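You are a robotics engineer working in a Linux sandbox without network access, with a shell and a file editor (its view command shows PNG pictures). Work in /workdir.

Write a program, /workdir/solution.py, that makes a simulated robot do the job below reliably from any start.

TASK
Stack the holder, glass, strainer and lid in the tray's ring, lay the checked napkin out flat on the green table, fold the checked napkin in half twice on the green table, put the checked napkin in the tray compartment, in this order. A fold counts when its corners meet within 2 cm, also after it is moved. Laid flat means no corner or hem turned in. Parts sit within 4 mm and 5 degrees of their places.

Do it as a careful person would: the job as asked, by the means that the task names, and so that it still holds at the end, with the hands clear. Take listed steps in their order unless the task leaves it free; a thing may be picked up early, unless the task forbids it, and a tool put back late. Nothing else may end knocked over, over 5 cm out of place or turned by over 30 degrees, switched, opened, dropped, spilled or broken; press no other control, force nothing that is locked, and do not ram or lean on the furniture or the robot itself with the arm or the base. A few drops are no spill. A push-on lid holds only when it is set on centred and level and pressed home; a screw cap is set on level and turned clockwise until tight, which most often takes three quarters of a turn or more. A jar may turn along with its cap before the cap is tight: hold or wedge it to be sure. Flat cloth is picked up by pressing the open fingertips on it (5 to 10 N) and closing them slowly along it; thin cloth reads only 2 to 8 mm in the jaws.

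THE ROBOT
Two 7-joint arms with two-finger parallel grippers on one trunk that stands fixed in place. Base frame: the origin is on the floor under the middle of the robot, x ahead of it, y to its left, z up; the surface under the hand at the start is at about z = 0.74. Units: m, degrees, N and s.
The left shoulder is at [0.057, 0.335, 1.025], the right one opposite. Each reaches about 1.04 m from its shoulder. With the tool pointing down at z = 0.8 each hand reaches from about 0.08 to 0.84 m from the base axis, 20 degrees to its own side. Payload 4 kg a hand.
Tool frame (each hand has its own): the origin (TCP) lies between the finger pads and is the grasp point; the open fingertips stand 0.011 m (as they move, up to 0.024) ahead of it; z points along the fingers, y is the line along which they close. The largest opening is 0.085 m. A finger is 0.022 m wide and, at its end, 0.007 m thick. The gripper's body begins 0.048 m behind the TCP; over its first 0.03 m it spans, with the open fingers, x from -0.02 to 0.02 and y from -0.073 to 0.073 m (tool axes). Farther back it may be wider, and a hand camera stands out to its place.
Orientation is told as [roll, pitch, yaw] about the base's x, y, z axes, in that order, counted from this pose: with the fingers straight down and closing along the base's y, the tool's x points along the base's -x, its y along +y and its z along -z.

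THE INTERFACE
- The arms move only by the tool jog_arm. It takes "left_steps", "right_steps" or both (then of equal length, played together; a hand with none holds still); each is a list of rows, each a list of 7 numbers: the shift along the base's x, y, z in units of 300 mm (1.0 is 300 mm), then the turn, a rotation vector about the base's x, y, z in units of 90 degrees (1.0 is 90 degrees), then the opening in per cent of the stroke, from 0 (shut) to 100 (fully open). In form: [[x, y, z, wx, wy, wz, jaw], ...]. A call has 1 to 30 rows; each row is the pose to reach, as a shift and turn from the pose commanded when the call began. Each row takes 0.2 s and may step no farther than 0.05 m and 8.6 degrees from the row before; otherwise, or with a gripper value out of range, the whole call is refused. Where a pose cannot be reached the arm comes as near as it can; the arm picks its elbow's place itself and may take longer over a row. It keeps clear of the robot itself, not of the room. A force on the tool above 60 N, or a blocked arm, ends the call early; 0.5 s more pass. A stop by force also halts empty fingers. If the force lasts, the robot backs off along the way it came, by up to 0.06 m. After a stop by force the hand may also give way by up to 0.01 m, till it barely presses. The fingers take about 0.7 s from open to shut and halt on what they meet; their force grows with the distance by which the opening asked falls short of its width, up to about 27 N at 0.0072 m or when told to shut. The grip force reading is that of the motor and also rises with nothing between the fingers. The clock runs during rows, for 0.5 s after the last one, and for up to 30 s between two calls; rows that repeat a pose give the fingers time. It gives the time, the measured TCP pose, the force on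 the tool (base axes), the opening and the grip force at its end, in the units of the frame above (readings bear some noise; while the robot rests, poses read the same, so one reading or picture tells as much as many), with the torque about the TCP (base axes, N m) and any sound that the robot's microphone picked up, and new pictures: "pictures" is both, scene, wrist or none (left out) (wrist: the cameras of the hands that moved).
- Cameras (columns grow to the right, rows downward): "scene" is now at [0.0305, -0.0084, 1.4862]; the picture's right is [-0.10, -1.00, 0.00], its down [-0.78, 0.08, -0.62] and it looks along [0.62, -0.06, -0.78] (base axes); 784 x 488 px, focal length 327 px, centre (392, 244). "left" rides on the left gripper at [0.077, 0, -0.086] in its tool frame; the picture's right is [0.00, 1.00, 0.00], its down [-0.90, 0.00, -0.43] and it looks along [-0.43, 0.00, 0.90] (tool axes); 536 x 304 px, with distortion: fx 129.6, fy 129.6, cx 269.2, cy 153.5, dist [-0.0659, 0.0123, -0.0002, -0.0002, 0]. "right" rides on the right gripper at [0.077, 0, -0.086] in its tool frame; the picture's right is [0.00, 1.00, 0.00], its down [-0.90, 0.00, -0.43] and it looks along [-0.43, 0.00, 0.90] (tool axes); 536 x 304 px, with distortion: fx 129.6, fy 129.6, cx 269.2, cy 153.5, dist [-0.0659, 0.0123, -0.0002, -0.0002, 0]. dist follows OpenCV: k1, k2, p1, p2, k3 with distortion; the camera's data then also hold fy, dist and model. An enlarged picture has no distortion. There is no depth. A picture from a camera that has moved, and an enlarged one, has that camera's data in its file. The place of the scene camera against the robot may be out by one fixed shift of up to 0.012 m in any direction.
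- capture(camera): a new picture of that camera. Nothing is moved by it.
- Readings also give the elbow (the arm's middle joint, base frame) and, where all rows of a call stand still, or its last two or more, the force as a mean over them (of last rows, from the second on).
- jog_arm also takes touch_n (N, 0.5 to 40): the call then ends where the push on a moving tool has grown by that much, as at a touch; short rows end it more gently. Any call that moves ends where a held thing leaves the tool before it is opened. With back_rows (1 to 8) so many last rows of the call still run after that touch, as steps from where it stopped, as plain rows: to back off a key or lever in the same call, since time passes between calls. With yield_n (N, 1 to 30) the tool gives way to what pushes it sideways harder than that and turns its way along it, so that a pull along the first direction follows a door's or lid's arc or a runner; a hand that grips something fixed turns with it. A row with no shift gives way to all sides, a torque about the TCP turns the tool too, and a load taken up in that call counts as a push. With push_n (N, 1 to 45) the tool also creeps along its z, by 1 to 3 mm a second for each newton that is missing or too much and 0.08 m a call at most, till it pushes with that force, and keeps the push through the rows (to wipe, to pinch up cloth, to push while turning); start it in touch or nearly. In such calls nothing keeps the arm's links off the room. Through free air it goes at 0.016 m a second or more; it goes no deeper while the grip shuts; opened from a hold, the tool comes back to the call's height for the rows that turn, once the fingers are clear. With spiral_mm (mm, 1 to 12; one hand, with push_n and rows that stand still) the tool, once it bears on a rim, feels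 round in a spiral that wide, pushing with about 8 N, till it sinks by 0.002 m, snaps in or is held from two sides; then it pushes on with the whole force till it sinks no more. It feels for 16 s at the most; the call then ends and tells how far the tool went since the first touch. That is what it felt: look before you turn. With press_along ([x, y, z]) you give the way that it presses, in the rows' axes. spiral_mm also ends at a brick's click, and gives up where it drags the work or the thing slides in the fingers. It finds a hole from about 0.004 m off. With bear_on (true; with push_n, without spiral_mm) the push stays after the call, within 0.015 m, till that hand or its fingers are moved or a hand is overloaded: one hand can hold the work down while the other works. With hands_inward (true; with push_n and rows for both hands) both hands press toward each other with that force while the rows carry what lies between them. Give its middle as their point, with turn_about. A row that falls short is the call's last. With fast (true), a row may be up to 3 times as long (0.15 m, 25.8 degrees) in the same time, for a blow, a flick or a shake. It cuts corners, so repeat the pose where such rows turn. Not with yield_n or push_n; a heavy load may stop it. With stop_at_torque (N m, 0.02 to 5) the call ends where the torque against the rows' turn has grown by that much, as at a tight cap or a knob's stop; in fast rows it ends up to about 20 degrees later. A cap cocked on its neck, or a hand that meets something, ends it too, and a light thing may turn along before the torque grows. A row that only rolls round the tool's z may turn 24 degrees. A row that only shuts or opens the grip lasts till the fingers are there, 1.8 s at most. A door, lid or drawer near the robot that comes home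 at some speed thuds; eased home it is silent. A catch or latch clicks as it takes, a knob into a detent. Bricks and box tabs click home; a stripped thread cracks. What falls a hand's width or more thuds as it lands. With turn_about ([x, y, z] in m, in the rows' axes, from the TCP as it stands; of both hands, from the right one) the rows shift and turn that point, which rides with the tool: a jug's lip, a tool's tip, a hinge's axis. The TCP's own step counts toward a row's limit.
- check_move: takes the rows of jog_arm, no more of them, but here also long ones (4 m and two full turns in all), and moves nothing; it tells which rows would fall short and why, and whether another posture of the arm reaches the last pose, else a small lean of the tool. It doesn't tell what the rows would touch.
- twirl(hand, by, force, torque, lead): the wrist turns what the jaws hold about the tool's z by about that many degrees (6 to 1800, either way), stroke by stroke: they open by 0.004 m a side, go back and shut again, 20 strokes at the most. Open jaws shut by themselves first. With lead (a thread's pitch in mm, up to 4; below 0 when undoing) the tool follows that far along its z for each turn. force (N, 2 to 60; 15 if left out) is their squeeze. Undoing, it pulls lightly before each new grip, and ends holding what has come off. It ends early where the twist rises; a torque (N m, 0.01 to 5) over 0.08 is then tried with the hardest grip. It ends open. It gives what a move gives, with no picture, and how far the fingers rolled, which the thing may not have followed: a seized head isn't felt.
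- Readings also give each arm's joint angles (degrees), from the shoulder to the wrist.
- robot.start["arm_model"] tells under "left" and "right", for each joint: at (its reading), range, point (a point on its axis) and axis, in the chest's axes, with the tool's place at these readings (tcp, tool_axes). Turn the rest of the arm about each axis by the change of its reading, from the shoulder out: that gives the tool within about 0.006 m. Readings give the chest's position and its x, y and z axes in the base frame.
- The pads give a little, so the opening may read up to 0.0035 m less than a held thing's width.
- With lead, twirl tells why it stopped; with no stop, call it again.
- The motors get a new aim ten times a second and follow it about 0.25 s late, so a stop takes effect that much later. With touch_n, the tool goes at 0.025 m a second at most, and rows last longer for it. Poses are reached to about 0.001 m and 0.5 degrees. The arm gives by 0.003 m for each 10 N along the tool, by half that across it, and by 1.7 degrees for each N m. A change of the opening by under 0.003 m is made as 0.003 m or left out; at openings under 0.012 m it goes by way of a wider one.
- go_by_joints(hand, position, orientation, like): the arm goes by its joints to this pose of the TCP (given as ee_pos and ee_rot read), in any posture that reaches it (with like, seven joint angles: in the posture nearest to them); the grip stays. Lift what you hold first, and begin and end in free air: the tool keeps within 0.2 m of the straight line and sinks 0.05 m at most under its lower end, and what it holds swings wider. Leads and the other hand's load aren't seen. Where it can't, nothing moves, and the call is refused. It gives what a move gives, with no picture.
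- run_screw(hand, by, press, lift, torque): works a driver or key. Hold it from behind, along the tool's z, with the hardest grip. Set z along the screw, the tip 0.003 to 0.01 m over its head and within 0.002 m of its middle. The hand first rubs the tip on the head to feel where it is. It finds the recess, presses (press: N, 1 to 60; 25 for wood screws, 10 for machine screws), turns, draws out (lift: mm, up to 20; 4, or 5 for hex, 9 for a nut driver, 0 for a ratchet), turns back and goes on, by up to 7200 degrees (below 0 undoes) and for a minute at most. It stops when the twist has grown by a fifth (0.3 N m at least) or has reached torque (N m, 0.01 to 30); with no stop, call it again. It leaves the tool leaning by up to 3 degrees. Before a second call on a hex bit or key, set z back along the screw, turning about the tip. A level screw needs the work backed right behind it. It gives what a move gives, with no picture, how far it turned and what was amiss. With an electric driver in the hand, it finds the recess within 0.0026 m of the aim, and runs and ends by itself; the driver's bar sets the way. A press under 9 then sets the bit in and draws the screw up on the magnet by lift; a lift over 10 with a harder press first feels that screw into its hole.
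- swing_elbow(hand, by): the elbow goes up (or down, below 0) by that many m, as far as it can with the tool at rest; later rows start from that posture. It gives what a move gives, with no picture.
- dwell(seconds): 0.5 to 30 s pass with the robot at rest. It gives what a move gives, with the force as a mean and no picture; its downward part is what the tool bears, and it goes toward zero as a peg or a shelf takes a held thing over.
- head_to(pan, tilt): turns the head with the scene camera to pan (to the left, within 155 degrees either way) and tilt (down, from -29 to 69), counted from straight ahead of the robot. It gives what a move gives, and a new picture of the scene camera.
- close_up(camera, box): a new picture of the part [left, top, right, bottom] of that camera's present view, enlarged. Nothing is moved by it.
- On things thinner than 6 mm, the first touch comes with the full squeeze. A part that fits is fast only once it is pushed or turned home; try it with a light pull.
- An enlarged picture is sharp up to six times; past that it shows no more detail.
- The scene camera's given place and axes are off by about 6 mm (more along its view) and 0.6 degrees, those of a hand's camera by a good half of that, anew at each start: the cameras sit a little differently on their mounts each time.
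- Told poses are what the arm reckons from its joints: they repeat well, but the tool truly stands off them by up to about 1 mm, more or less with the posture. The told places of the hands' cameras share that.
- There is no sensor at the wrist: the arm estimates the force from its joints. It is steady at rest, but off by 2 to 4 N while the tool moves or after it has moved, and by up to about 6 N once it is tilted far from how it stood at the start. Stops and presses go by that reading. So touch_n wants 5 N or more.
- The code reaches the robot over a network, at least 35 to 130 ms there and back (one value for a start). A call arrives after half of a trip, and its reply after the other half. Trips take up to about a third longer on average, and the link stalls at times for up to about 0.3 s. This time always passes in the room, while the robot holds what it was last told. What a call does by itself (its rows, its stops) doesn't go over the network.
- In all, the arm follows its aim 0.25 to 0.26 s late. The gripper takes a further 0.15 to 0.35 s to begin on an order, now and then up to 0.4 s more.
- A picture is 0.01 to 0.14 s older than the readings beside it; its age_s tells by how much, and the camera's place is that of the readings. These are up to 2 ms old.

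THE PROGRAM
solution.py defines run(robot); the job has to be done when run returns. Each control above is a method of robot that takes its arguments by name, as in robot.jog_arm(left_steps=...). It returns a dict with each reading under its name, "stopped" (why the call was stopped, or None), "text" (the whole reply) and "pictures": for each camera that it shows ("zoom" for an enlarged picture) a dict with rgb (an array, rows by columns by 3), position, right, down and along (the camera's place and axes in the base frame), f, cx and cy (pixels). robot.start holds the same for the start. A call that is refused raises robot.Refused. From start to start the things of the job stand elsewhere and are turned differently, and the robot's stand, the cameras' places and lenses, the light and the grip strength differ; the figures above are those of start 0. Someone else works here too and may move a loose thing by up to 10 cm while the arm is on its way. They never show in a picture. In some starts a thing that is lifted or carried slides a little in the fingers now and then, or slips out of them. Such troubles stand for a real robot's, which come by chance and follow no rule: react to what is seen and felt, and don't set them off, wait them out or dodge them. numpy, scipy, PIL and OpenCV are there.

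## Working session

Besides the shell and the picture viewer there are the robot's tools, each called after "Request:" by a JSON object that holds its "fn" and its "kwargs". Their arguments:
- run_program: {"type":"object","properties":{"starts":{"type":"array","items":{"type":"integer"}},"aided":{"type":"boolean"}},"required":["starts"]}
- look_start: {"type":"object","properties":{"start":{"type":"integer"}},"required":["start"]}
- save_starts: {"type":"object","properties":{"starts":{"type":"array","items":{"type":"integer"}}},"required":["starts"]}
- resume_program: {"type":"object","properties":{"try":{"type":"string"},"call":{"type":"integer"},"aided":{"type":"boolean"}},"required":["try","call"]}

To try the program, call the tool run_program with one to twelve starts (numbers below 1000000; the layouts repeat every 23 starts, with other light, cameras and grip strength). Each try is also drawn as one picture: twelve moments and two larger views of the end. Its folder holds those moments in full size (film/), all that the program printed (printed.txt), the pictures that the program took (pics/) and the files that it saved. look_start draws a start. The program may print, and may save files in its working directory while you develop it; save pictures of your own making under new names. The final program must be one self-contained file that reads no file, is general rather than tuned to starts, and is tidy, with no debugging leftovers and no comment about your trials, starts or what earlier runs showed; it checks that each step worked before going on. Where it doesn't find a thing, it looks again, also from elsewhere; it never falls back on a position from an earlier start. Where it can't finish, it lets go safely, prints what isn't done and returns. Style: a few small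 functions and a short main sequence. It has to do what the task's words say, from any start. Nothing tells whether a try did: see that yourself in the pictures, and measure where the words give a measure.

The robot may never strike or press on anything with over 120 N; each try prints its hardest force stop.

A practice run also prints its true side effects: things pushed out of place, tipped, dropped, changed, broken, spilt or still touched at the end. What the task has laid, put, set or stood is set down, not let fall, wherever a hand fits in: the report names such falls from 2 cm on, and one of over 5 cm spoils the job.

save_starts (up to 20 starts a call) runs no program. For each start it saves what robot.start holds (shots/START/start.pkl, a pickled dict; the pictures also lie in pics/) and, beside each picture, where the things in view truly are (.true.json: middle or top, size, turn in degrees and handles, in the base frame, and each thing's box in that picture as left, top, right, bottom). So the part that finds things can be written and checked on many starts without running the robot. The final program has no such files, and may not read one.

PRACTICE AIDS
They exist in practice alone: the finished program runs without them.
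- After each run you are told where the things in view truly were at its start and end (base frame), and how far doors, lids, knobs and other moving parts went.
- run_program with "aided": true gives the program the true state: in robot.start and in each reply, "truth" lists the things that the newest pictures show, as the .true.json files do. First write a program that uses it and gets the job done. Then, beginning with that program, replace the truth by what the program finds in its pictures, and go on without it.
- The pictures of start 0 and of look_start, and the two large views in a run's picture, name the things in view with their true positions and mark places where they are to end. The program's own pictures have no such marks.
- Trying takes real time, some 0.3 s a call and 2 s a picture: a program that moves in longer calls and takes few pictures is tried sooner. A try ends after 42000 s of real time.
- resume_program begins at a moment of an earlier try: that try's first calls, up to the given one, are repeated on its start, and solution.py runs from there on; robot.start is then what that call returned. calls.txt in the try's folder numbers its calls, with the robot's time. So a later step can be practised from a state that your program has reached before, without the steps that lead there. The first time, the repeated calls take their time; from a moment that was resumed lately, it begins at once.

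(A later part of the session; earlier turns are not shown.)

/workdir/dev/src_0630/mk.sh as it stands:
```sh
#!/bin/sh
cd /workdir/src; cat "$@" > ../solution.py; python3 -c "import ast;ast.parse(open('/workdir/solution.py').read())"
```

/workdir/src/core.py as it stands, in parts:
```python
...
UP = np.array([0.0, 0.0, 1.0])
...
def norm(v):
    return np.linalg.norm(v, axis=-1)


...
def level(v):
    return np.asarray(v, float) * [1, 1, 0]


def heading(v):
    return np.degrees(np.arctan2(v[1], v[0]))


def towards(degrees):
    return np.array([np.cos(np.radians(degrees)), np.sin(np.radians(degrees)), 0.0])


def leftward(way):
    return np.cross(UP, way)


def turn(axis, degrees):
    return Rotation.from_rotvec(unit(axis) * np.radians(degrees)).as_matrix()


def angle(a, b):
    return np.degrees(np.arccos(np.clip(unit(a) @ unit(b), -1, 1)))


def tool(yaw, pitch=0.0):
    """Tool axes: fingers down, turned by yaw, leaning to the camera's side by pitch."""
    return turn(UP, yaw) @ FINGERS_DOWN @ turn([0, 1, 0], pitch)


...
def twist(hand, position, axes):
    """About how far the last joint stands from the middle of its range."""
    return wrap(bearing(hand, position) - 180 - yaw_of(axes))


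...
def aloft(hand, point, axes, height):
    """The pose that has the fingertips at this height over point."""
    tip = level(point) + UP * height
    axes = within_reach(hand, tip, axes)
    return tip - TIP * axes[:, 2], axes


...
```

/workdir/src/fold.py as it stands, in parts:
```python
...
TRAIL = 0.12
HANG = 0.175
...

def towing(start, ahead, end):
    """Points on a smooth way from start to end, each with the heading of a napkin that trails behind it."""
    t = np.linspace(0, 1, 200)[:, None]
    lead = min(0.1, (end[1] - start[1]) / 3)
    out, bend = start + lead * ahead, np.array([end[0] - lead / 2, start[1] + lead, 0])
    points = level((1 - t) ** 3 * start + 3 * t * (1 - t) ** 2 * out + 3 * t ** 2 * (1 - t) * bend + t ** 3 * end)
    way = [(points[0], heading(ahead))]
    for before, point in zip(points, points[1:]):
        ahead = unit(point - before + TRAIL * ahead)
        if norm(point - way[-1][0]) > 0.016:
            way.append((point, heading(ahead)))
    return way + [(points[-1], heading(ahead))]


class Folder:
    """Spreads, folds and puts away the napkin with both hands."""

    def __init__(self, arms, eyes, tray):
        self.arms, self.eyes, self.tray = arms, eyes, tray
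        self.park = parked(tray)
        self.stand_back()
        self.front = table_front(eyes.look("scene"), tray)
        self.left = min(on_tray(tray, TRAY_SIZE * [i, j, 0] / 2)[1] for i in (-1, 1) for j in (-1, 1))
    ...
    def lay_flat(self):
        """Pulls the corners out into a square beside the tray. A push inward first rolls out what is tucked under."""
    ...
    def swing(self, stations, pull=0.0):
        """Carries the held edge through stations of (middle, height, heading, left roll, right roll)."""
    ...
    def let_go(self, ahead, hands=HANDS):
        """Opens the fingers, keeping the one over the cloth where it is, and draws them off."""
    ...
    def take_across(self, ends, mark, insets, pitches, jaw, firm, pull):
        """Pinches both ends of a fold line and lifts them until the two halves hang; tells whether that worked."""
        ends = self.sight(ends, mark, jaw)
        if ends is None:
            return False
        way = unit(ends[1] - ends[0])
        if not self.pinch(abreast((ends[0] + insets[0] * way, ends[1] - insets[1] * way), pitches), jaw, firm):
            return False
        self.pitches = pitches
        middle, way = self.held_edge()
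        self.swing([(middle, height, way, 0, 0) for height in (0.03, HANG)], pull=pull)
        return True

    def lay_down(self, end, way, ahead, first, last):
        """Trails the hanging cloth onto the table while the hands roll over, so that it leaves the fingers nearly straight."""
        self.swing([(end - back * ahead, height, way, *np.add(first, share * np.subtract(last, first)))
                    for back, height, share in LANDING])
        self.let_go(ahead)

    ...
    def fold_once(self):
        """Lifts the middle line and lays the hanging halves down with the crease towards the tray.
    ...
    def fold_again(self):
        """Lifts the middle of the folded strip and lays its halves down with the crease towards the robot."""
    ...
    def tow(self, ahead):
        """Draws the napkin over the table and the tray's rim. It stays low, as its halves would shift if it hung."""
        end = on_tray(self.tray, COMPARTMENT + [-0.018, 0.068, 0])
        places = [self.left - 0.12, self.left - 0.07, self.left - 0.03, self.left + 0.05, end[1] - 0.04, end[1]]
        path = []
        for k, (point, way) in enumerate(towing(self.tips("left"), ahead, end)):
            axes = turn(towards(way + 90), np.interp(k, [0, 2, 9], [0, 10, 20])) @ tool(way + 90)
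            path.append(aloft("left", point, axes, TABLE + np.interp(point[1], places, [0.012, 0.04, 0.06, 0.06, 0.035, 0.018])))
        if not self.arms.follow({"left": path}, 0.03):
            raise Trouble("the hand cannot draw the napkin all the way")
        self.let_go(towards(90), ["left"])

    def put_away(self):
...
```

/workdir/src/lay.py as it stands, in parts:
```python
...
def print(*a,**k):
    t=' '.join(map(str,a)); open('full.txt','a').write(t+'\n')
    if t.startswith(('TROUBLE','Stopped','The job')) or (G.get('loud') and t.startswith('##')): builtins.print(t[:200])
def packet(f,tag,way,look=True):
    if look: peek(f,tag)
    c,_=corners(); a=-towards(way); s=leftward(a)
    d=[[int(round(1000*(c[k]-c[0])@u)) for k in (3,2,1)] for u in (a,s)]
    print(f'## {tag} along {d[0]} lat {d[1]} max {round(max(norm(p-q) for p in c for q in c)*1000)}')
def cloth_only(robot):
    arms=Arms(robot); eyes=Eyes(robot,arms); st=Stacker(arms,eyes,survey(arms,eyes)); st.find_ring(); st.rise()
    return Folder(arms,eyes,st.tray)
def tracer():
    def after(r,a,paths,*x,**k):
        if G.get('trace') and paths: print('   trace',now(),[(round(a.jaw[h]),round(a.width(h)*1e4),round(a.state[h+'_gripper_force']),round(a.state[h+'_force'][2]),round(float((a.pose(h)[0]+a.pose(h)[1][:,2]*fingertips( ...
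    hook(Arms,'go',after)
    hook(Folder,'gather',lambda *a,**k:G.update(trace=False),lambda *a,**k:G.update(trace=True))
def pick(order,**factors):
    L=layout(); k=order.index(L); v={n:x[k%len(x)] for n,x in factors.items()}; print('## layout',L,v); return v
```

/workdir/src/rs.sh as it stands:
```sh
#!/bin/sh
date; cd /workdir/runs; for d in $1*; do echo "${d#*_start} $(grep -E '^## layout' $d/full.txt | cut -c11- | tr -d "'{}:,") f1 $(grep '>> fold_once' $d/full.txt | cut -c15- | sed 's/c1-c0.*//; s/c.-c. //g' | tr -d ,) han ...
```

View /tmp/a.png

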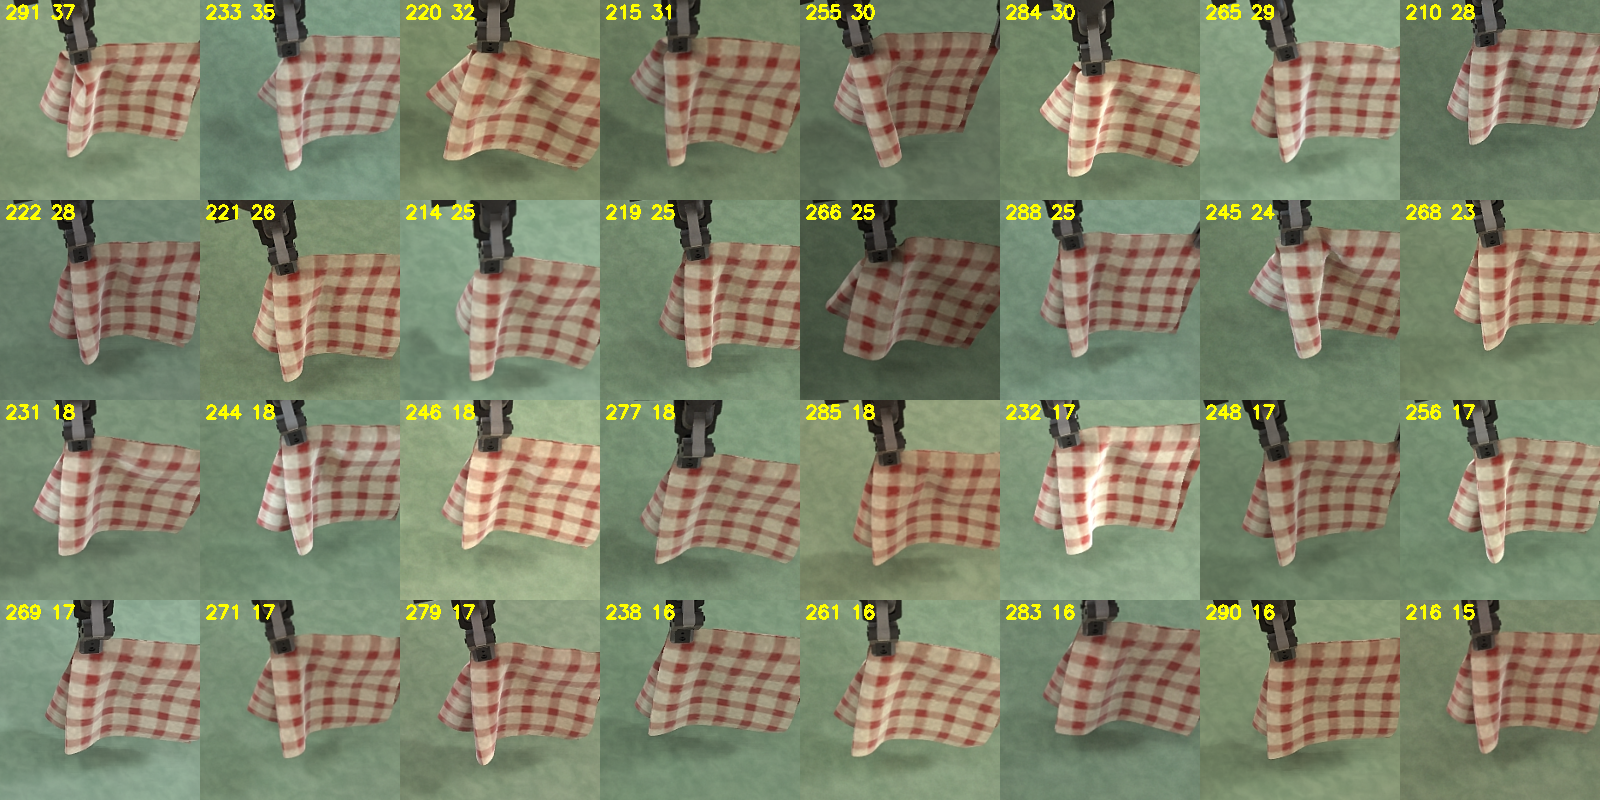

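```bash
cd /workdir/src; python3 - <<'EOF'
s=open('fold.py').read()
a=s.index('def towing('); b=s.index('class Folder')
old=s[a:b]
s=s[:a]+'''def towing(start, ahead, end, last=90):
    """Points for the fingers, each with a heading, that line a trailing napkin up with end early and draw it there."""
    course, rear = heading(ahead) % 360, level(start) - TRAIL * ahead
    way = [(level(start), course)]
    while (point := rear + TRAIL * towards(course))[1] < end[1]:
        if norm(point - way[-1][0]) > 0.016:
            way.append((point, course))
        course += np.clip(last + heading([0.025, (end - rear) @ leftward(towards(last))]) - course, -3, 3)
        rear = rear + 0.002 * towards(course)
    return way + [(point, course)]


'''+s[b:]
open('fold.py','w').write(s)
open('xs.py','a').write(old.replace('def towing(','def towing_old('))
EOF
cat > /tmp/t.py <<'EOF'
exec(''.join(open('/workdir/src/'+f).read() for f in 'core.py see.py parts.py stack.py napkin.py fold.py'.split()))
for last in (90,80):
  for st,end,h in (([0.6,-0.33,0],[0.473,0.063,0],180),([0.6,-0.27,0],[0.573,0.26,0],195)):
    w=towing(np.array(st),towards(h),np.array(end),last); print(len(w),[(round(p[0]*1000),round(p[1]*1000),round(c)) for p,c in w[::2]])
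    print([round(angle(aloft('left',p,turn(towards(c+90),20)@tool(c+90),0.76)[1][:,2],-UP)) for p,c in w[::2]], max(abs(twist('left',p,tool(c+90))) for p,c in w))
EOF
python3 /tmp/t.py
```

```text
34 [(600, -330, 180), (575, -314, 174), (543, -308, 173), (512, -300, 171), (481, -290, 169), (452, -276, 166), (425, -254, 159), (410, -225, 150), (412, -187, 135), (425, -157, 121), (445, -128, 107), (463, -98, 96), (470, -66, 92), (472, -33, 90), (473, -1, 90), (473, 31, 90), (473, 63, 90)]
[34, 28, 25, 21, 20, 20, 20, 20, 20, 20, 20, 20, 20, 20, 20, 20, 20] 140.76694038624612
36 [(600, -270, 195), (584, -234, 177), (565, -209, 167), (537, -192, 163), (515, -165, 154), (509, -130, 142), (518, -95, 127), (536, -67, 113), (556, -38, 100), (568, -6, 93), (572, 26, 91), (573, 58, 90), (573, 90, 90), (573, 122, 90), (573, 154, 90), (573, 186, 90), (573, 218, 90), (573, 250, 90)]
[28, 20, 20, 20, 20, 20, 20, 20, 20, 20, 20, 20, 20, 20, 20, 20, 20, 20] 153.09136811593388
35 [(600, -330, 180), (588, -296, 165), (558, -287, 165), (527, -277, 164), (497, -266, 163), (468, -253, 162), (439, -239, 160), (411, -222, 157), (387, -198, 152), (372, -166, 143), (374, -132, 130), (391, -100, 115), (416, -73, 100), (438, -49, 89), (454, -21, 82), (463, 10, 81), (469, 42, 80), (473, 64, 80)]
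[34, 26, 22, 20, 20, 20, 20, 20, 20, 20, 20, 20, 20, 20, 20, 20, 20, 20] 140.76694038624612
39 [(600, -270, 195), (584, -234, 177), (572, -200, 163), (542, -188, 162), (513, -173, 160), (486, -156, 157), (462, -132, 151), (448, -99, 142), (452, -64, 129), (470, -32, 113), (495, -6, 99), (519, 21, 87), (533, 52, 82), (541, 83, 80), (547, 115, 80), (553, 146, 80), (558, 178, 80), (564, 209, 80), (570, 241, 80), (573, 260, 80)]
[28, 20, 20, 20, 20, 20, 20, 20, 20, 20, 20, 20, 20, 20, 20, 20, 20, 20, 20, 20] 153.09136811593388
```

```bash
cd /workdir/src; python3 - <<'EOF'
s=open('fold.py').read()
a='''        self.swing([(middle, height, way, 0, 0) for height in (0.03, HANG)], pull=pull)
        return True
'''
assert a in s
s=s.replace(a,'''        try:
            self.swing([(middle, height, way, 0, 0) for height in (0.03, HANG)], pull=pull)
        except Slipped:
            self.swing([(middle, 0.008, way, 0, 0)])
            self.let_go(np.zeros(3))
            return False
        return True
''')
s=s.replace('COMPARTMENT + [-0.018, 0.068, 0]','COMPARTMENT + [-0.003, 0.07, 0]')
open('fold.py','w').write(s)
EOF
cat > xe.py <<'EOF'
def dev(robot):
    v=pick([7,8,9,12,2,1,13,3,14,15,16,18],tow=[90,80,0],inset=[-2,1]); tracer()
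    f=cloth_only(robot); f.lay_flat(); f.fold_once(); ta=f.take_across; tw=towing
    f.take_across=lambda e,m,i,*r:ta(e,m,(v['inset']/1000,i[1]),*r)
    globals()['towing']=lambda s,a,e:tw(s,a,e,v['tow']) if v['tow'] else towing_old(s,a,e-[0.015,0,0])
    try: f.fold_again()
    finally: packet(f,f"fold2 top {round(TRUTH['checked napkin']['top_z']*1000-740)}",180,False)
    try: f.put_away()
    finally: packet(f,'final',88,False); print('## box',np.round((f.napkin.corners-f.middle)[:,:2]*1000).astype(int).tolist())
EOF
./mk.sh $(cat ALL) dbg.py lay.py xs.py xe.py; python3 -c "print([299+k for k in [7,8,9,12,2,1,13,3,14,15,16,18]])"
```

```text
[306, 307, 308, 311, 301, 300, 312, 302, 313, 314, 315, 317]
```

Request:
{"fn": "run_program", "kwargs": {"starts": [306,307,308,311,301,300,312,302,313,314,315,317], "aided": true}}

```text
start 306: the program ran to its end; ended at 153 s after 103 calls; force stops 0; side effects: none; picture: runs/094_start306/film.png
truly, at the start (base frame, m): glass holder middle [0.737, 0.384, 0.781], turned 103.0 degrees; tea glass middle [0.612, 0.44, 0.795], turned 26.0 degrees; tea strainer middle [0.5, 0.398, 0.783], turned -90.0 degrees; strainer lid middle [0.416, 0.385, 0.766], turned 75.0 degrees; checked napkin middle [0.581, -0.125, 0.751], its own corners [[0.513, 0.02, 0.741], [0.383, -0.137, 0.741], [0.66, -0.237, 0.741], [0.778, -0.106, 0.741]], 57% lying open; green table top [0.715, 0.11, 0.74], turned -90.0 degrees; tray compartment top [0.528, 0.195, 0.746], turned -90.0 degrees; narrow board middle [0.58, 0.4, 0.746], turned -90.0 degrees; tea tray middle [0.58, 0.195, 0.75], turned -90.0 degrees
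truly, at the end (base frame, m): glass holder middle [0.737, 0.384, 0.781], turned 103.0 degrees; tea glass middle [0.612, 0.44, 0.795], turned 26.0 degrees; tea strainer middle [0.5, 0.398, 0.783], turned -90.0 degrees; strainer lid middle [0.416, 0.385, 0.766], turned 75.0 degrees; checked napkin middle [0.551, 0.207, 0.749], its own corners [[0.484, 0.122, 0.747], [0.495, 0.12, 0.749], [0.494, 0.121, 0.748], [0.487, 0.12, 0.748]], 27% lying open; green table top [0.715, 0.11, 0.74], turned -90.0 degrees; tray compartment top [0.528, 0.195, 0.746], turned -90.0 degrees; narrow board middle [0.58, 0.4, 0.746], turned -90.0 degrees; tea tray middle [0.58, 0.195, 0.75], turned -90.0 degrees
TROUBLE the napkin does not lie folded in the compartment

start 307: the program ran to its end; ended at 154 s after 101 calls; force stops 0; side effects: none; picture: runs/094_start307/film.png
truly, at the start (base frame, m): glass holder middle [0.71, 0.41, 0.781], turned -175.0 degrees; tea glass middle [0.607, 0.386, 0.795], turned -93.0 degrees; tea strainer middle [0.524, 0.389, 0.783], turned -93.0 degrees; strainer lid middle [0.405, 0.379, 0.764], turned -83.0 degrees; checked napkin middle [0.64, -0.091, 0.752], its own corners [[0.557, 0.015, 0.741], [0.445, -0.126, 0.741], [0.732, -0.193, 0.741], [0.834, -0.049, 0.741]], 56% lying open; green table top [0.715, 0.11, 0.74], turned -90.0 degrees; tray compartment top [0.528, 0.195, 0.746], turned -90.0 degrees; narrow board middle [0.579, 0.387, 0.746], turned -93.0 degrees; tea tray middle [0.58, 0.195, 0.75], turned -90.0 degrees
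truly, at the end (base frame, m): glass holder middle [0.71, 0.41, 0.781], turned -175.0 degrees; tea glass middle [0.607, 0.386, 0.795], turned -93.0 degrees; tea strainer middle [0.524, 0.389, 0.783], turned -93.0 degrees; strainer lid middle [0.405, 0.379, 0.764], turned -83.0 degrees; checked napkin middle [0.536, 0.204, 0.749], its own corners [[0.456, 0.134, 0.747], [0.464, 0.126, 0.749], [0.464, 0.131, 0.749], [0.451, 0.135, 0.747]], 27% lying open; green table top [0.715, 0.11, 0.74], turned -90.0 degrees; tray compartment top [0.528, 0.195, 0.746], turned -90.0 degrees; narrow board middle [0.579, 0.387, 0.746], turned -93.0 degrees; tea tray middle [0.58, 0.195, 0.75], turned -90.0 degrees

start 308: the program ran to its end; ended at 129 s after 95 calls; force stops 0; side effects: none; picture: runs/094_start308/film.png
truly, at the start (base frame, m): glass holder middle [0.715, 0.295, 0.781], turned 126.0 degrees; tea glass middle [0.617, 0.291, 0.795], turned -89.0 degrees; tea strainer middle [0.509, 0.339, 0.783], turned -1.0 degrees; strainer lid middle [0.416, 0.312, 0.764], turned -89.0 degrees; checked napkin middle [0.666, -0.23, 0.751], its own corners [[0.591, -0.117, 0.74], [0.469, -0.248, 0.741], [0.751, -0.339, 0.741], [0.862, -0.201, 0.741]], 56% lying open; green table top [0.715, 0.01, 0.74], turned -90.0 degrees; tray compartment top [0.528, 0.095, 0.746], turned -90.0 degrees; narrow board middle [0.589, 0.291, 0.746], turned -89.0 degrees; tea tray middle [0.58, 0.095, 0.75], turned -90.0 degrees
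truly, at the end (base frame, m): glass holder middle [0.715, 0.295, 0.781], turned 126.0 degrees; tea glass middle [0.617, 0.291, 0.795], turned -89.0 degrees; tea strainer middle [0.509, 0.339, 0.783], turned -1.0 degrees; strainer lid middle [0.416, 0.312, 0.764], turned -89.0 degrees; checked napkin middle [0.538, -0.226, 0.749], its own corners [[0.462, -0.301, 0.741], [0.629, -0.302, 0.744], [0.625, -0.303, 0.741], [0.468, -0.302, 0.741]], 28% lying open; green table top [0.715, 0.01, 0.74], turned -90.0 degrees; tray compartment top [0.528, 0.095, 0.746], turned -90.0 degrees; tea tray middle [0.58, 0.095, 0.75], turned -90.0 degrees; narrow board middle [0.589, 0.291, 0.746], turned -89.0 degrees
TROUBLE the fingers do not get hold of the napkin

start 311: the program ran to its end; ended at 163 s after 101 calls; force stops 0; side effects: none; picture: runs/094_start311/film.png
truly, at the start (base frame, m): glass holder middle [0.774, 0.299, 0.781], turned 52.0 degrees; tea glass middle [0.666, 0.276, 0.795], turned 157.0 degrees; tea strainer middle [0.568, 0.302, 0.783], turned -88.0 degrees; strainer lid middle [0.478, 0.36, 0.763], turned 128.0 degrees; checked napkin middle [0.677, -0.258, 0.752], its own corners [[0.564, -0.18, 0.74], [0.504, -0.352, 0.741], [0.796, -0.327, 0.741], [0.849, -0.158, 0.741]], 57% lying open; green table top [0.765, 0.01, 0.74], turned -90.0 degrees; tray compartment top [0.578, 0.095, 0.746], turned -90.0 degrees; tea tray middle [0.63, 0.095, 0.75], turned -90.0 degrees
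truly, at the end (base frame, m): glass holder middle [0.774, 0.299, 0.781], turned 52.0 degrees; tea glass middle [0.666, 0.276, 0.795], turned 157.0 degrees; tea strainer middle [0.568, 0.302, 0.783], turned -88.0 degrees; strainer lid middle [0.478, 0.36, 0.763], turned 128.0 degrees; checked napkin middle [0.599, 0.107, 0.749], its own corners [[0.533, 0.025, 0.747], [0.534, 0.023, 0.751], [0.536, 0.025, 0.749], [0.534, 0.021, 0.748]], 27% lying open; green table top [0.765, 0.01, 0.74], turned -90.0 degrees; tray compartment top [0.578, 0.095, 0.746], turned -90.0 degrees; narrow board middle [0.623, 0.304, 0.746], turned -88.0 degrees; tea tray middle [0.63, 0.095, 0.75], turned -90.0 degrees
TROUBLE the napkin does not lie folded in the compartment

start 301: the program ran to its end; ended at 153 s after 101 calls; force stops 0; side effects: none; picture: runs/094_start301/film.png
truly, at the start (base frame, m): glass holder middle [0.749, 0.306, 0.781], turned 66.0 degrees; tea glass middle [0.658, 0.25, 0.795], turned -90.0 degrees; tea strainer middle [0.575, 0.25, 0.783], turned -90.0 degrees; strainer lid middle [0.496, 0.31, 0.763], turned -103.0 degrees; checked napkin middle [0.634, -0.294, 0.752], its own corners [[0.567, -0.177, 0.741], [0.437, -0.3, 0.741], [0.71, -0.409, 0.741], [0.832, -0.28, 0.741]], 56% lying open; green table top [0.765, -0.04, 0.74], turned -90.0 degrees; tray compartment top [0.578, 0.045, 0.746], turned -90.0 degrees; narrow board middle [0.63, 0.25, 0.746], turned -90.0 degrees; tea tray middle [0.63, 0.045, 0.75], turned -90.0 degrees
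truly, at the end (base frame, m): glass holder middle [0.749, 0.306, 0.781], turned 66.0 degrees; tea glass middle [0.658, 0.25, 0.795], turned -90.0 degrees; tea strainer middle [0.575, 0.25, 0.783], turned -90.0 degrees; strainer lid middle [0.496, 0.31, 0.763], turned -103.0 degrees; checked napkin middle [0.593, 0.054, 0.749], its own corners [[0.52, -0.027, 0.747], [0.528, -0.02, 0.753], [0.534, -0.032, 0.749], [0.525, -0.032, 0.748]], 27% lying open; green table top [0.765, -0.04, 0.74], turned -90.0 degrees; tray compartment top [0.578, 0.045, 0.746], turned -90.0 degrees; narrow board middle [0.63, 0.25, 0.746], turned -90.0 degrees; tea tray middle [0.63, 0.045, 0.75], turned -90.0 degrees
TROUBLE the napkin does not lie folded in the compartment

start 300: the program ran to its end; ended at 130 s after 91 calls; force stops 0; side effects: none; picture: runs/094_start300/film.png
truly, at the start (base frame, m): glass holder middle [0.712, 0.372, 0.774], turned 6.0 degrees; tea glass middle [0.578, 0.415, 0.795], turned -13.0 degrees; tea strainer middle [0.47, 0.384, 0.783], turned -90.0 degrees; strainer lid middle [0.389, 0.403, 0.766], turned 74.0 degrees; checked napkin middle [0.562, -0.107, 0.751], its own corners [[0.485, 0.031, 0.741], [0.366, -0.135, 0.741], [0.649, -0.214, 0.741], [0.757, -0.072, 0.741]], 57% lying open; green table top [0.665, 0.11, 0.74], turned -90.0 degrees; tray compartment top [0.478, 0.195, 0.746], turned -90.0 degrees; narrow board middle [0.525, 0.384, 0.746], turned -90.0 degrees; tea tray middle [0.53, 0.195, 0.75], turned -90.0 degrees
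truly, at the end (base frame, m): glass holder middle [0.712, 0.372, 0.774], turned 6.0 degrees; tea glass middle [0.578, 0.415, 0.795], turned -13.0 degrees; tea strainer middle [0.47, 0.384, 0.783], turned -90.0 degrees; strainer lid middle [0.389, 0.403, 0.766], turned 74.0 degrees; checked napkin middle [0.652, -0.25, 0.748], its own corners [[0.724, -0.322, 0.741], [0.731, -0.318, 0.745], [0.73, -0.32, 0.743], [0.728, -0.324, 0.742]], 25% lying open; green table top [0.665, 0.11, 0.74], turned -90.0 degrees; tray compartment top [0.478, 0.195, 0.746], turned -90.0 degrees; narrow board middle [0.525, 0.384, 0.746], turned -90.0 degrees; tea tray middle [0.53, 0.195, 0.75], turned -90.0 degrees
TROUBLE the napkin is not to be seen

start 312: the program ran to its end; ended at 162 s after 103 calls; force stops 0; side effects: none; picture: runs/094_start312/film.png
truly, at the start (base frame, m): glass holder middle [0.77, 0.455, 0.781], turned 69.0 degrees; tea glass middle [0.665, 0.453, 0.795], turned -23.0 degrees; tea strainer middle [0.564, 0.425, 0.783], turned 158.0 degrees; strainer lid middle [0.464, 0.401, 0.766], turned 140.0 degrees; checked napkin middle [0.675, -0.157, 0.751], its own corners [[0.626, -0.03, 0.74], [0.479, -0.138, 0.741], [0.734, -0.281, 0.741], [0.873, -0.17, 0.741]], 57% lying open; green table top [0.765, 0.11, 0.74], turned -90.0 degrees; tray compartment top [0.578, 0.195, 0.746], turned -90.0 degrees; narrow board middle [0.628, 0.409, 0.746], turned -86.0 degrees; tea tray middle [0.63, 0.195, 0.75], turned -90.0 degrees
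truly, at the end (base frame, m): glass holder middle [0.77, 0.455, 0.781], turned 69.0 degrees; tea glass middle [0.665, 0.453, 0.795], turned -23.0 degrees; tea strainer middle [0.564, 0.425, 0.783], turned 158.0 degrees; strainer lid middle [0.464, 0.401, 0.766], turned 140.0 degrees; checked napkin middle [0.595, 0.208, 0.749], its own corners [[0.529, 0.123, 0.747], [0.54, 0.118, 0.751], [0.54, 0.122, 0.749], [0.53, 0.121, 0.748]], 27% lying open; green table top [0.765, 0.11, 0.74], turned -90.0 degrees; tray compartment top [0.577, 0.195, 0.746], turned -90.0 degrees; narrow board middle [0.628, 0.409, 0.746], turned -86.0 degrees; tea tray middle [0.63, 0.195, 0.75], turned -90.0 degrees
TROUBLE the napkin does not lie folded in the compartment

start 302: the program ran to its end; ended at 156 s after 100 calls; force stops 0; side effects: none; picture: runs/094_start302/film.png
truly, at the start (base frame, m): glass holder middle [0.725, 0.345, 0.781], turned -28.0 degrees; tea glass middle [0.616, 0.324, 0.795], turned -86.0 degrees; tea strainer middle [0.533, 0.319, 0.783], turned -86.0 degrees; strainer lid middle [0.447, 0.345, 0.766], turned 120.0 degrees; checked napkin middle [0.639, -0.208, 0.752], its own corners [[0.576, -0.089, 0.74], [0.441, -0.213, 0.741], [0.714, -0.323, 0.741], [0.837, -0.195, 0.741]], 56% lying open; green table top [0.715, 0.01, 0.74], turned -90.0 degrees; tray compartment top [0.528, 0.095, 0.746], turned -90.0 degrees; narrow board middle [0.588, 0.322, 0.746], turned -86.0 degrees; tea tray middle [0.58, 0.095, 0.75], turned -90.0 degrees
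truly, at the end (base frame, m): glass holder middle [0.725, 0.345, 0.781], turned -28.0 degrees; tea glass middle [0.616, 0.324, 0.795], turned -86.0 degrees; tea strainer middle [0.533, 0.319, 0.783], turned -86.0 degrees; strainer lid middle [0.447, 0.345, 0.766], turned 120.0 degrees; checked napkin middle [0.542, 0.103, 0.749], its own corners [[0.461, 0.032, 0.747], [0.474, 0.022, 0.749], [0.474, 0.028, 0.748], [0.463, 0.027, 0.747]], 27% lying open; green table top [0.715, 0.01, 0.74], turned -90.0 degrees; tray compartment top [0.527, 0.095, 0.746], turned -90.0 degrees; narrow board middle [0.588, 0.322, 0.746], turned -86.0 degrees; tea tray middle [0.58, 0.095, 0.75], turned -90.0 degrees

start 313: the program ran to its end; ended at 148 s after 99 calls; force stops 0; side effects: none; picture: runs/094_start313/film.png
truly, at the start (base frame, m): glass holder middle [0.764, 0.26, 0.781], turned -87.0 degrees; tea glass middle [0.672, 0.261, 0.795], turned -87.0 degrees; tea strainer middle [0.589, 0.257, 0.783], turned -87.0 degrees; strainer lid middle [0.481, 0.268, 0.766], turned 101.0 degrees; checked napkin middle [0.684, -0.291, 0.752], its own corners [[0.587, -0.195, 0.741], [0.495, -0.349, 0.741], [0.787, -0.382, 0.741], [0.871, -0.226, 0.741]], 57% lying open; green table top [0.765, -0.04, 0.74], turned -90.0 degrees; tray compartment top [0.578, 0.045, 0.746], turned -90.0 degrees; tea tray middle [0.63, 0.045, 0.75], turned -90.0 degrees
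truly, at the end (base frame, m): glass holder middle [0.764, 0.26, 0.781], turned -87.0 degrees; tea glass middle [0.672, 0.261, 0.795], turned -87.0 degrees; tea strainer middle [0.589, 0.257, 0.783], turned -87.0 degrees; strainer lid middle [0.481, 0.268, 0.766], turned 101.0 degrees; checked napkin middle [0.581, 0.061, 0.749], its own corners [[0.514, -0.026, 0.747], [0.512, -0.003, 0.75], [0.52, -0.023, 0.75], [0.518, -0.03, 0.747]], 26% lying open; green table top [0.765, -0.04, 0.74], turned -90.0 degrees; tray compartment top [0.577, 0.046, 0.746], turned -90.0 degrees; narrow board middle [0.644, 0.259, 0.746], turned -87.0 degrees; tea tray middle [0.63, 0.046, 0.75], turned -90.0 degrees

start 314: the program ran to its end; ended at 153 s after 101 calls; force stops 0; side effects: none; picture: runs/094_start314/film.png
truly, at the start (base frame, m): glass holder middle [0.69, 0.277, 0.781], turned -94.0 degrees; tea glass middle [0.608, 0.27, 0.795], turned 1.0 degrees; tea strainer middle [0.516, 0.293, 0.783], turned -94.0 degrees; strainer lid middle [0.441, 0.298, 0.766], turned -94.0 degrees; checked napkin middle [0.603, -0.328, 0.752], its own corners [[0.53, -0.214, 0.74], [0.406, -0.346, 0.741], [0.685, -0.437, 0.741], [0.799, -0.302, 0.741]], 57% lying open; green table top [0.715, -0.04, 0.74], turned -90.0 degrees; tray compartment top [0.528, 0.045, 0.746], turned -90.0 degrees; narrow board middle [0.571, 0.29, 0.746], turned -94.0 degrees; tea tray middle [0.58, 0.045, 0.75], turned -90.0 degrees
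truly, at the end (base frame, m): glass holder middle [0.69, 0.277, 0.781], turned -94.0 degrees; tea glass middle [0.608, 0.27, 0.795], turned 1.0 degrees; tea strainer middle [0.516, 0.293, 0.783], turned -94.0 degrees; strainer lid middle [0.441, 0.298, 0.766], turned -94.0 degrees; checked napkin middle [0.555, 0.057, 0.751], its own corners [[0.493, -0.03, 0.747], [0.506, -0.026, 0.751], [0.488, -0.027, 0.751], [0.486, -0.031, 0.747]], 26% lying open; green table top [0.715, -0.04, 0.74], turned -90.0 degrees; tray compartment top [0.527, 0.045, 0.746], turned -90.0 degrees; narrow board middle [0.571, 0.29, 0.746], turned -94.0 degrees; tea tray middle [0.58, 0.045, 0.75], turned -90.0 degrees
TROUBLE the napkin does not lie folded in the compartment

start 315: the program ran to its end; ended at 153 s after 103 calls; force stops 0; side effects: none; picture: runs/094_start315/film.png
truly, at the start (base frame, m): glass holder middle [0.771, 0.412, 0.78], turned 177.0 degrees; tea glass middle [0.633, 0.53, 0.769], turned -175.0 degrees; tea strainer middle [0.545, 0.398, 0.783], turned -89.0 degrees; strainer lid middle [0.461, 0.374, 0.766], turned 121.0 degrees; checked napkin middle [0.626, -0.146, 0.752], its own corners [[0.54, -0.042, 0.741], [0.433, -0.187, 0.741], [0.721, -0.245, 0.741], [0.818, -0.098, 0.741]], 56% lying open; green table top [0.715, 0.11, 0.74], turned -90.0 degrees; tray compartment top [0.528, 0.195, 0.746], turned -90.0 degrees; narrow board middle [0.6, 0.399, 0.746], turned -89.0 degrees; tea tray middle [0.58, 0.195, 0.75], turned -90.0 degrees
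truly, at the end (base frame, m): glass holder middle [0.771, 0.412, 0.78], turned 177.0 degrees; tea glass middle [0.633, 0.53, 0.769], turned -175.0 degrees; tea strainer middle [0.545, 0.398, 0.783], turned -89.0 degrees; strainer lid middle [0.461, 0.374, 0.766], turned 121.0 degrees; checked napkin middle [0.536, 0.206, 0.749], its own corners [[0.454, 0.13, 0.747], [0.47, 0.135, 0.75], [0.47, 0.125, 0.749], [0.458, 0.127, 0.747]], 28% lying open; green table top [0.715, 0.11, 0.74], turned -90.0 degrees; tray compartment top [0.527, 0.195, 0.746], turned -90.0 degrees; narrow board middle [0.6, 0.399, 0.746], turned -89.0 degrees; tea tray middle [0.58, 0.195, 0.75], turned -90.0 degrees

start 317: the program ran to its end; ended at 144 s after 98 calls; force stops 0; side effects: none; picture: runs/094_start317/film.png
truly, at the start (base frame, m): glass holder middle [0.75, 0.275, 0.779], turned -130.0 degrees; tea glass middle [0.632, 0.266, 0.795], turned -11.0 degrees; tea strainer middle [0.518, 0.256, 0.783], turned -95.0 degrees; strainer lid middle [0.443, 0.262, 0.766], turned -95.0 degrees; checked napkin middle [0.634, -0.264, 0.751], its own corners [[0.577, -0.142, 0.741], [0.436, -0.257, 0.741], [0.7, -0.382, 0.741], [0.832, -0.264, 0.741]], 56% lying open; green table top [0.715, -0.04, 0.74], turned -90.0 degrees; tray compartment top [0.528, 0.045, 0.746], turned -90.0 degrees; narrow board middle [0.572, 0.251, 0.746], turned -95.0 degrees; tea tray middle [0.58, 0.045, 0.75], turned -90.0 degrees
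truly, at the end (base frame, m): glass holder middle [0.75, 0.275, 0.779], turned -130.0 degrees; tea glass middle [0.632, 0.266, 0.795], turned -11.0 degrees; tea strainer middle [0.518, 0.256, 0.783], turned -95.0 degrees; strainer lid middle [0.443, 0.262, 0.766], turned -95.0 degrees; checked napkin middle [0.53, 0.056, 0.749], its own corners [[0.462, -0.029, 0.747], [0.468, -0.015, 0.75], [0.471, -0.029, 0.749], [0.463, -0.032, 0.747]], 27% lying open; green table top [0.715, -0.04, 0.74], turned -90.0 degrees; tray compartment top [0.527, 0.046, 0.746], turned -90.0 degrees; narrow board middle [0.572, 0.251, 0.746], turned -95.0 degrees; tea tray middle [0.58, 0.046, 0.75], turned -90.0 degrees
```

```bash
cd /workdir/src; ./rs.sh 094 | sed 's/TROUBLE the napkin does not lie folded in the compartment/ALARM/' | cut -c1-300; for d in ../runs/094*; do echo ${d##*start} $(grep -E ' pinch |grips' $d/full.txt | tail -n +3 | sed 's/drift.*//; s/0\.00//g; s/^[0-9. ]*//; s/pinch //' | tr -d ',\n') $(grep -cE 'BY JOINTS|STOP|  ! ' $d/full.txt); done; tail -n 22 ../runs/094_start308/full.txt | cut -c1-220; tail -n 8 ../runs/094_start300/full.txt | cut -c1-220
```

```text
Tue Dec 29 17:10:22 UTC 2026
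300 1 tow 0 inset 1 f1 [0 -2 0] [1 1 0]  hang  [3 -1 -3] [1 3 -2] [10 7 0]  fold2 top 39 [4 6 7] [-2 2 4] max 9|TROUBLE the napkin is not to be seen|
301 2 tow 80 inset -2 f1 [-2 1 0] [2 4 -2]  hang  [1 -1 -3] [2 8 -1] [13 6 -8]  fold2 top 20 [10 18 20] [3 9 5] max 21|final [5 5 -7] [5 14 8] max 15|box [[-70 77] [-57 -76] [119 -54] [82 95]]|ALARM|
302 3 tow 80 inset 1 f1 [0 -7 0] [-2 1 -1]  hang  [1 0 -3] [-5 9 -2] [15 3 -6]  fold2 top 19 [2 64 70] [1 8 5] max 70|final [5 4 10] [2 13 13] max 17|box [[-63 84] [-68 -67] [99 -67] [88 88]]|
306 7 tow 90 inset -2 f1 [0 -6 -1] [3 1 0]  hang  [1 4 -5] [-1 8 -3] [22 4 -2]  fold2 top 16 [6 6 8] [3 9 8] max 11|final [2 1 2] [3 10 11] max 11|box [[-66 77] [-49 -73] [128 -45] [84 104]]|ALARM|
307 8 tow 80 inset 1 f1 [-3 -7 -1] [0 1 -5]  hang  [-1 -6 -3] [-16 10 -6] [53 -4 -3]  fold2 top 22 [-1 7 10] [-9 3 1] max 15|final [-1 3 8] [-5 8 8] max 16|box [[-65 91] [-80 -61] [90 -72] [87 84]]|
308 9 tow 0 inset -2 f1 [-1 -8 -1] [1 0 -2]  hang  [1 0 -6] [0 0 -3] [-26 -310 0]  fold2 top 45 [6 163 167] [-1 -2 -1] max 167|TROUBLE the fingers do not get hold of the napkin|
311 12 tow 90 inset 1 f1 [-4 -9 -1] [1 0 -5]  hang  [1 -4 -7] [1 7 -1] [9 -1 -5]  fold2 top 24 [10 8 8] [0 -1 -6] max 11|final [4 0 2] [1 3 1] max 5|box [[-65 82] [-48 -73] [120 -54] [90 101]]|ALARM|
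312 13 tow 90 inset -2 f1 [-2 1 0] [4 2 0]  hang  [1 0 -1] [1 6 0] [24 3 -5]  fold2 top 24 [4 10 13] [-1 5 1] max 14|final [2 1 5] [1 11 11] max 13|box [[-74 75] [-52 -75] [122 -45] [75 104]]|ALARM|
313 14 tow 0 inset -2 f1 [-5 -1 -1] [1 0 -5]  hang  [2 0 -6] [-1 6 -2] [11 4 -5]  fold2 top 24 [9 6 6] [3 2 -1] max 9|final [4 -3 -23] [4 6 -3] max 28|box [[-83 79] [-64 -73] [100 -46] [66 104]]|
314 15 tow 90 inset 1 f1 [3 -7 0] [2 -1 -1]  hang  [2 -12 -5] [1 -5 -3] [17 0 -2]  fold2 top 30 [21 50 54] [-9 -15 5] max 55|final [1 -3 -4] [-7 -5 13] max 21|box [[-71 72] [-45 -74] [129 -51] [98 100]]|ALARM|
315 16 tow 80 inset -2 f1 [0 -8 0] [3 0 -3]  hang  [0 1 -3] [1 6 0] [15 6 -9]  fold2 top 19 [33 40 43] [2 10 9] max 44|final [3 4 -6] [4 16 16] max 17|box [[-72 87] [-78 -66] [102 -56] [83 89]]|
317 18 tow 0 inset 1 f1 [0 -6 0] [-1 2 -2]  hang  [3 3 -9] [-13 10 -5] [32 2 -5]  fold2 top 15 [5 5 9] [1 7 5] max 10|final [3 0 -14] [1 9 6] max 18|box [[-82 78] [-69 -76] [100 -50] [63 99]]|
300 True [(33 4.2 6.5) (15 24.6 3.7)] grips [(19 24.7) (15 24.2)] 0
301 True [(23 34.0 4.9) (16 34.1 6.4)] grips [(23 33.9) (16 34.0)]True [(31 22.0 1.4)] 0
302 True [(45 3.0 5.8) (24 3.5 3.5)] grips [(24 32.8) (15 32.6)]True [(27 32.9 1.7)] 2
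306 True [(23 38.8 4.8) (16 38.7 6.0)] grips [(23 39.1) (16 38.8)]True [(62 5.2 2.5)] 0
307 True [(24 36.1 4.4) (15 35.6 3.3)] grips [(24 36.0) (15 36.2)]True [(84 3.7 2.2)] 0
308 True [(29 26.9 5.1) (52 4.0 4.1)] 2
311 True [(28 11.8 2.7) (2 23.7 3.9)] grips [(28 11.4) (2 24.2)]True [(84 2.3 3.9)] 0
312 True [(24 36.8 5.7) (16 37.2 7.2)] grips [(24 36.7) (16 36.2)]True [(6 5.1 3.5)] 0
313 True [(23 43.5 5.2) (16 43.6 4.7)] grips [(23 43.8) (16 44.1)]True [(32 29.5 1.7)] 0
314 True [(23 9.6 5.7) (2 14.6 3.4)] grips [(2 8.9) (2 14.5)]True [(23 39.6 4.1)] 0
315 True [(24 39.0 4.2) (15 39.5 3.7)] grips [(24 38.8) (15 39.0)]True [(35 13.2 3.3)] 0
317 True [(32 8.4 5.0) (19 8.0 3.7)] grips [(32 8.3) (19 8.2)]True [(76 4.3 2.1)] 0
87.4   elbow right [ 0.27 -0.28  1.38] [ 0.27 -0.32  1.39]
90.2 sight -0.19 shift [[1.6, 2.9], [-1.5, 1.5]] ends [[0.5417, -0.1723], [0.5404, -0.3318]]
      stagger [-13.9 -13.6]
   trace 95.8 [(26, 123, 0, 10, 4.5), (26, 212, 1, 8, 1.3)]
   trace 97.5 [(18, 152, 1, 9, 4.2), (18, 127, 0, 8, 1.1)]
   trace 103.3 [(0, 29, 27, 5, 3.8), (0, 52, 4, 4, 1.0)]
103.3 pinch True [(0.0029, 26.9, 5.1), (0.0052, 4.0, 4.1)] drift [1.7, 1.2]
103.3 pinched true [[0.403, -0.323, 0.741], [0.685, -0.322, 0.744], [0.684, -0.322, 0.741], [0.407, -0.331, 0.741]] sides [282.   3. 277.   9.] diag [281. 278.] top 0.765 open 0.46
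      along [-139.0, 143.0, 142.0, -135.0]
104.8   STOP stopped in row 4 (right hand): the held thing left the tool; the commanded pose is now the measured one
104.8   ! stopped in row 4 (right hand): the held thing left the tool; the commanded pose is now the measured one
112.7 look true [[0.462, -0.301, 0.741], [0.629, -0.302, 0.744], [0.625, -0.303, 0.741], [0.468, -0.302, 0.741]] sides [167.   5. 157.   6.] diag [163. 161.] top 0.785 open 0.28
      seen [[0.441, -0.152], [0.462, -0.301], [0.631, -0.304], [0.637, -0.148]] share 0.276 err  checks [5.23, 5.56, 5.33, 6.74] sharp [8.7, 7.6, 9.3, 9.2]
117.2 sight -0.19 shift None ends None
121.1 look true [[0.462, -0.301, 0.741], [0.629, -0.302, 0.744], [0.625, -0.303, 0.741], [0.468, -0.302, 0.741]] sides [167.   5. 157.   6.] diag [163. 161.] top 0.785 open 0.28
      seen [[0.44, -0.153], [0.462, -0.301], [0.631, -0.304], [0.637, -0.148]] share 0.276 err  checks [5.21, 5.56, 5.33, 6.74] sharp [8.7, 7.6, 9.3, 9.2]
125.0 sight -0.19 shift None ends None
129.0 look true [[0.462, -0.301, 0.741], [0.629, -0.302, 0.744], [0.625, -0.303, 0.741], [0.468, -0.302, 0.741]] sides [167.   5. 157.   6.] diag [163. 161.] top 0.785 open 0.28
      seen [[0.44, -0.153], [0.462, -0.301], [0.631, -0.305], [0.637, -0.148]] share 0.276 err  checks [5.2, 5.56, 5.37, 6.74] sharp [8.7, 7.6, 9.6, 9.2]
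## fold2 top 45 along [6, 163, 167] lat [-1, -2, -1] max 167
TROUBLE the fingers do not get hold of the napkin
real 867.6753406524658
111.3 pinched true [[0.344, -0.321, 0.741], [0.637, -0.327, 0.743], [0.634, -0.327, 0.741], [0.35, -0.324, 0.741]] sides [293.   4. 284.   7.] diag [290. 287.] top 0.766 open 0.46
      along [-149.0, 144.0, 141.0, -143.0]
113.3 hang true [[0.483, -0.33, 0.773], [0.493, -0.323, 0.773], [0.494, -0.32, 0.771], [0.486, -0.331, 0.77]] sides [12.  4. 14.  4.] diag [15. 11.] top 0.931 open 0.07
>> hang: c3-c0 [3, -1, -3] c2-c1 [1, 3, -2] c1-c0 [10, 7, 0] c2-c0 [11, 10, -2] max 15
      grips [(0.0019, 24.7), (0.0015, 24.2)]
## fold2 top 39 along [4, 6, 7] lat [-2, 2, 4] max 9
TROUBLE the napkin is not to be seen
real 965.9661822319031
```

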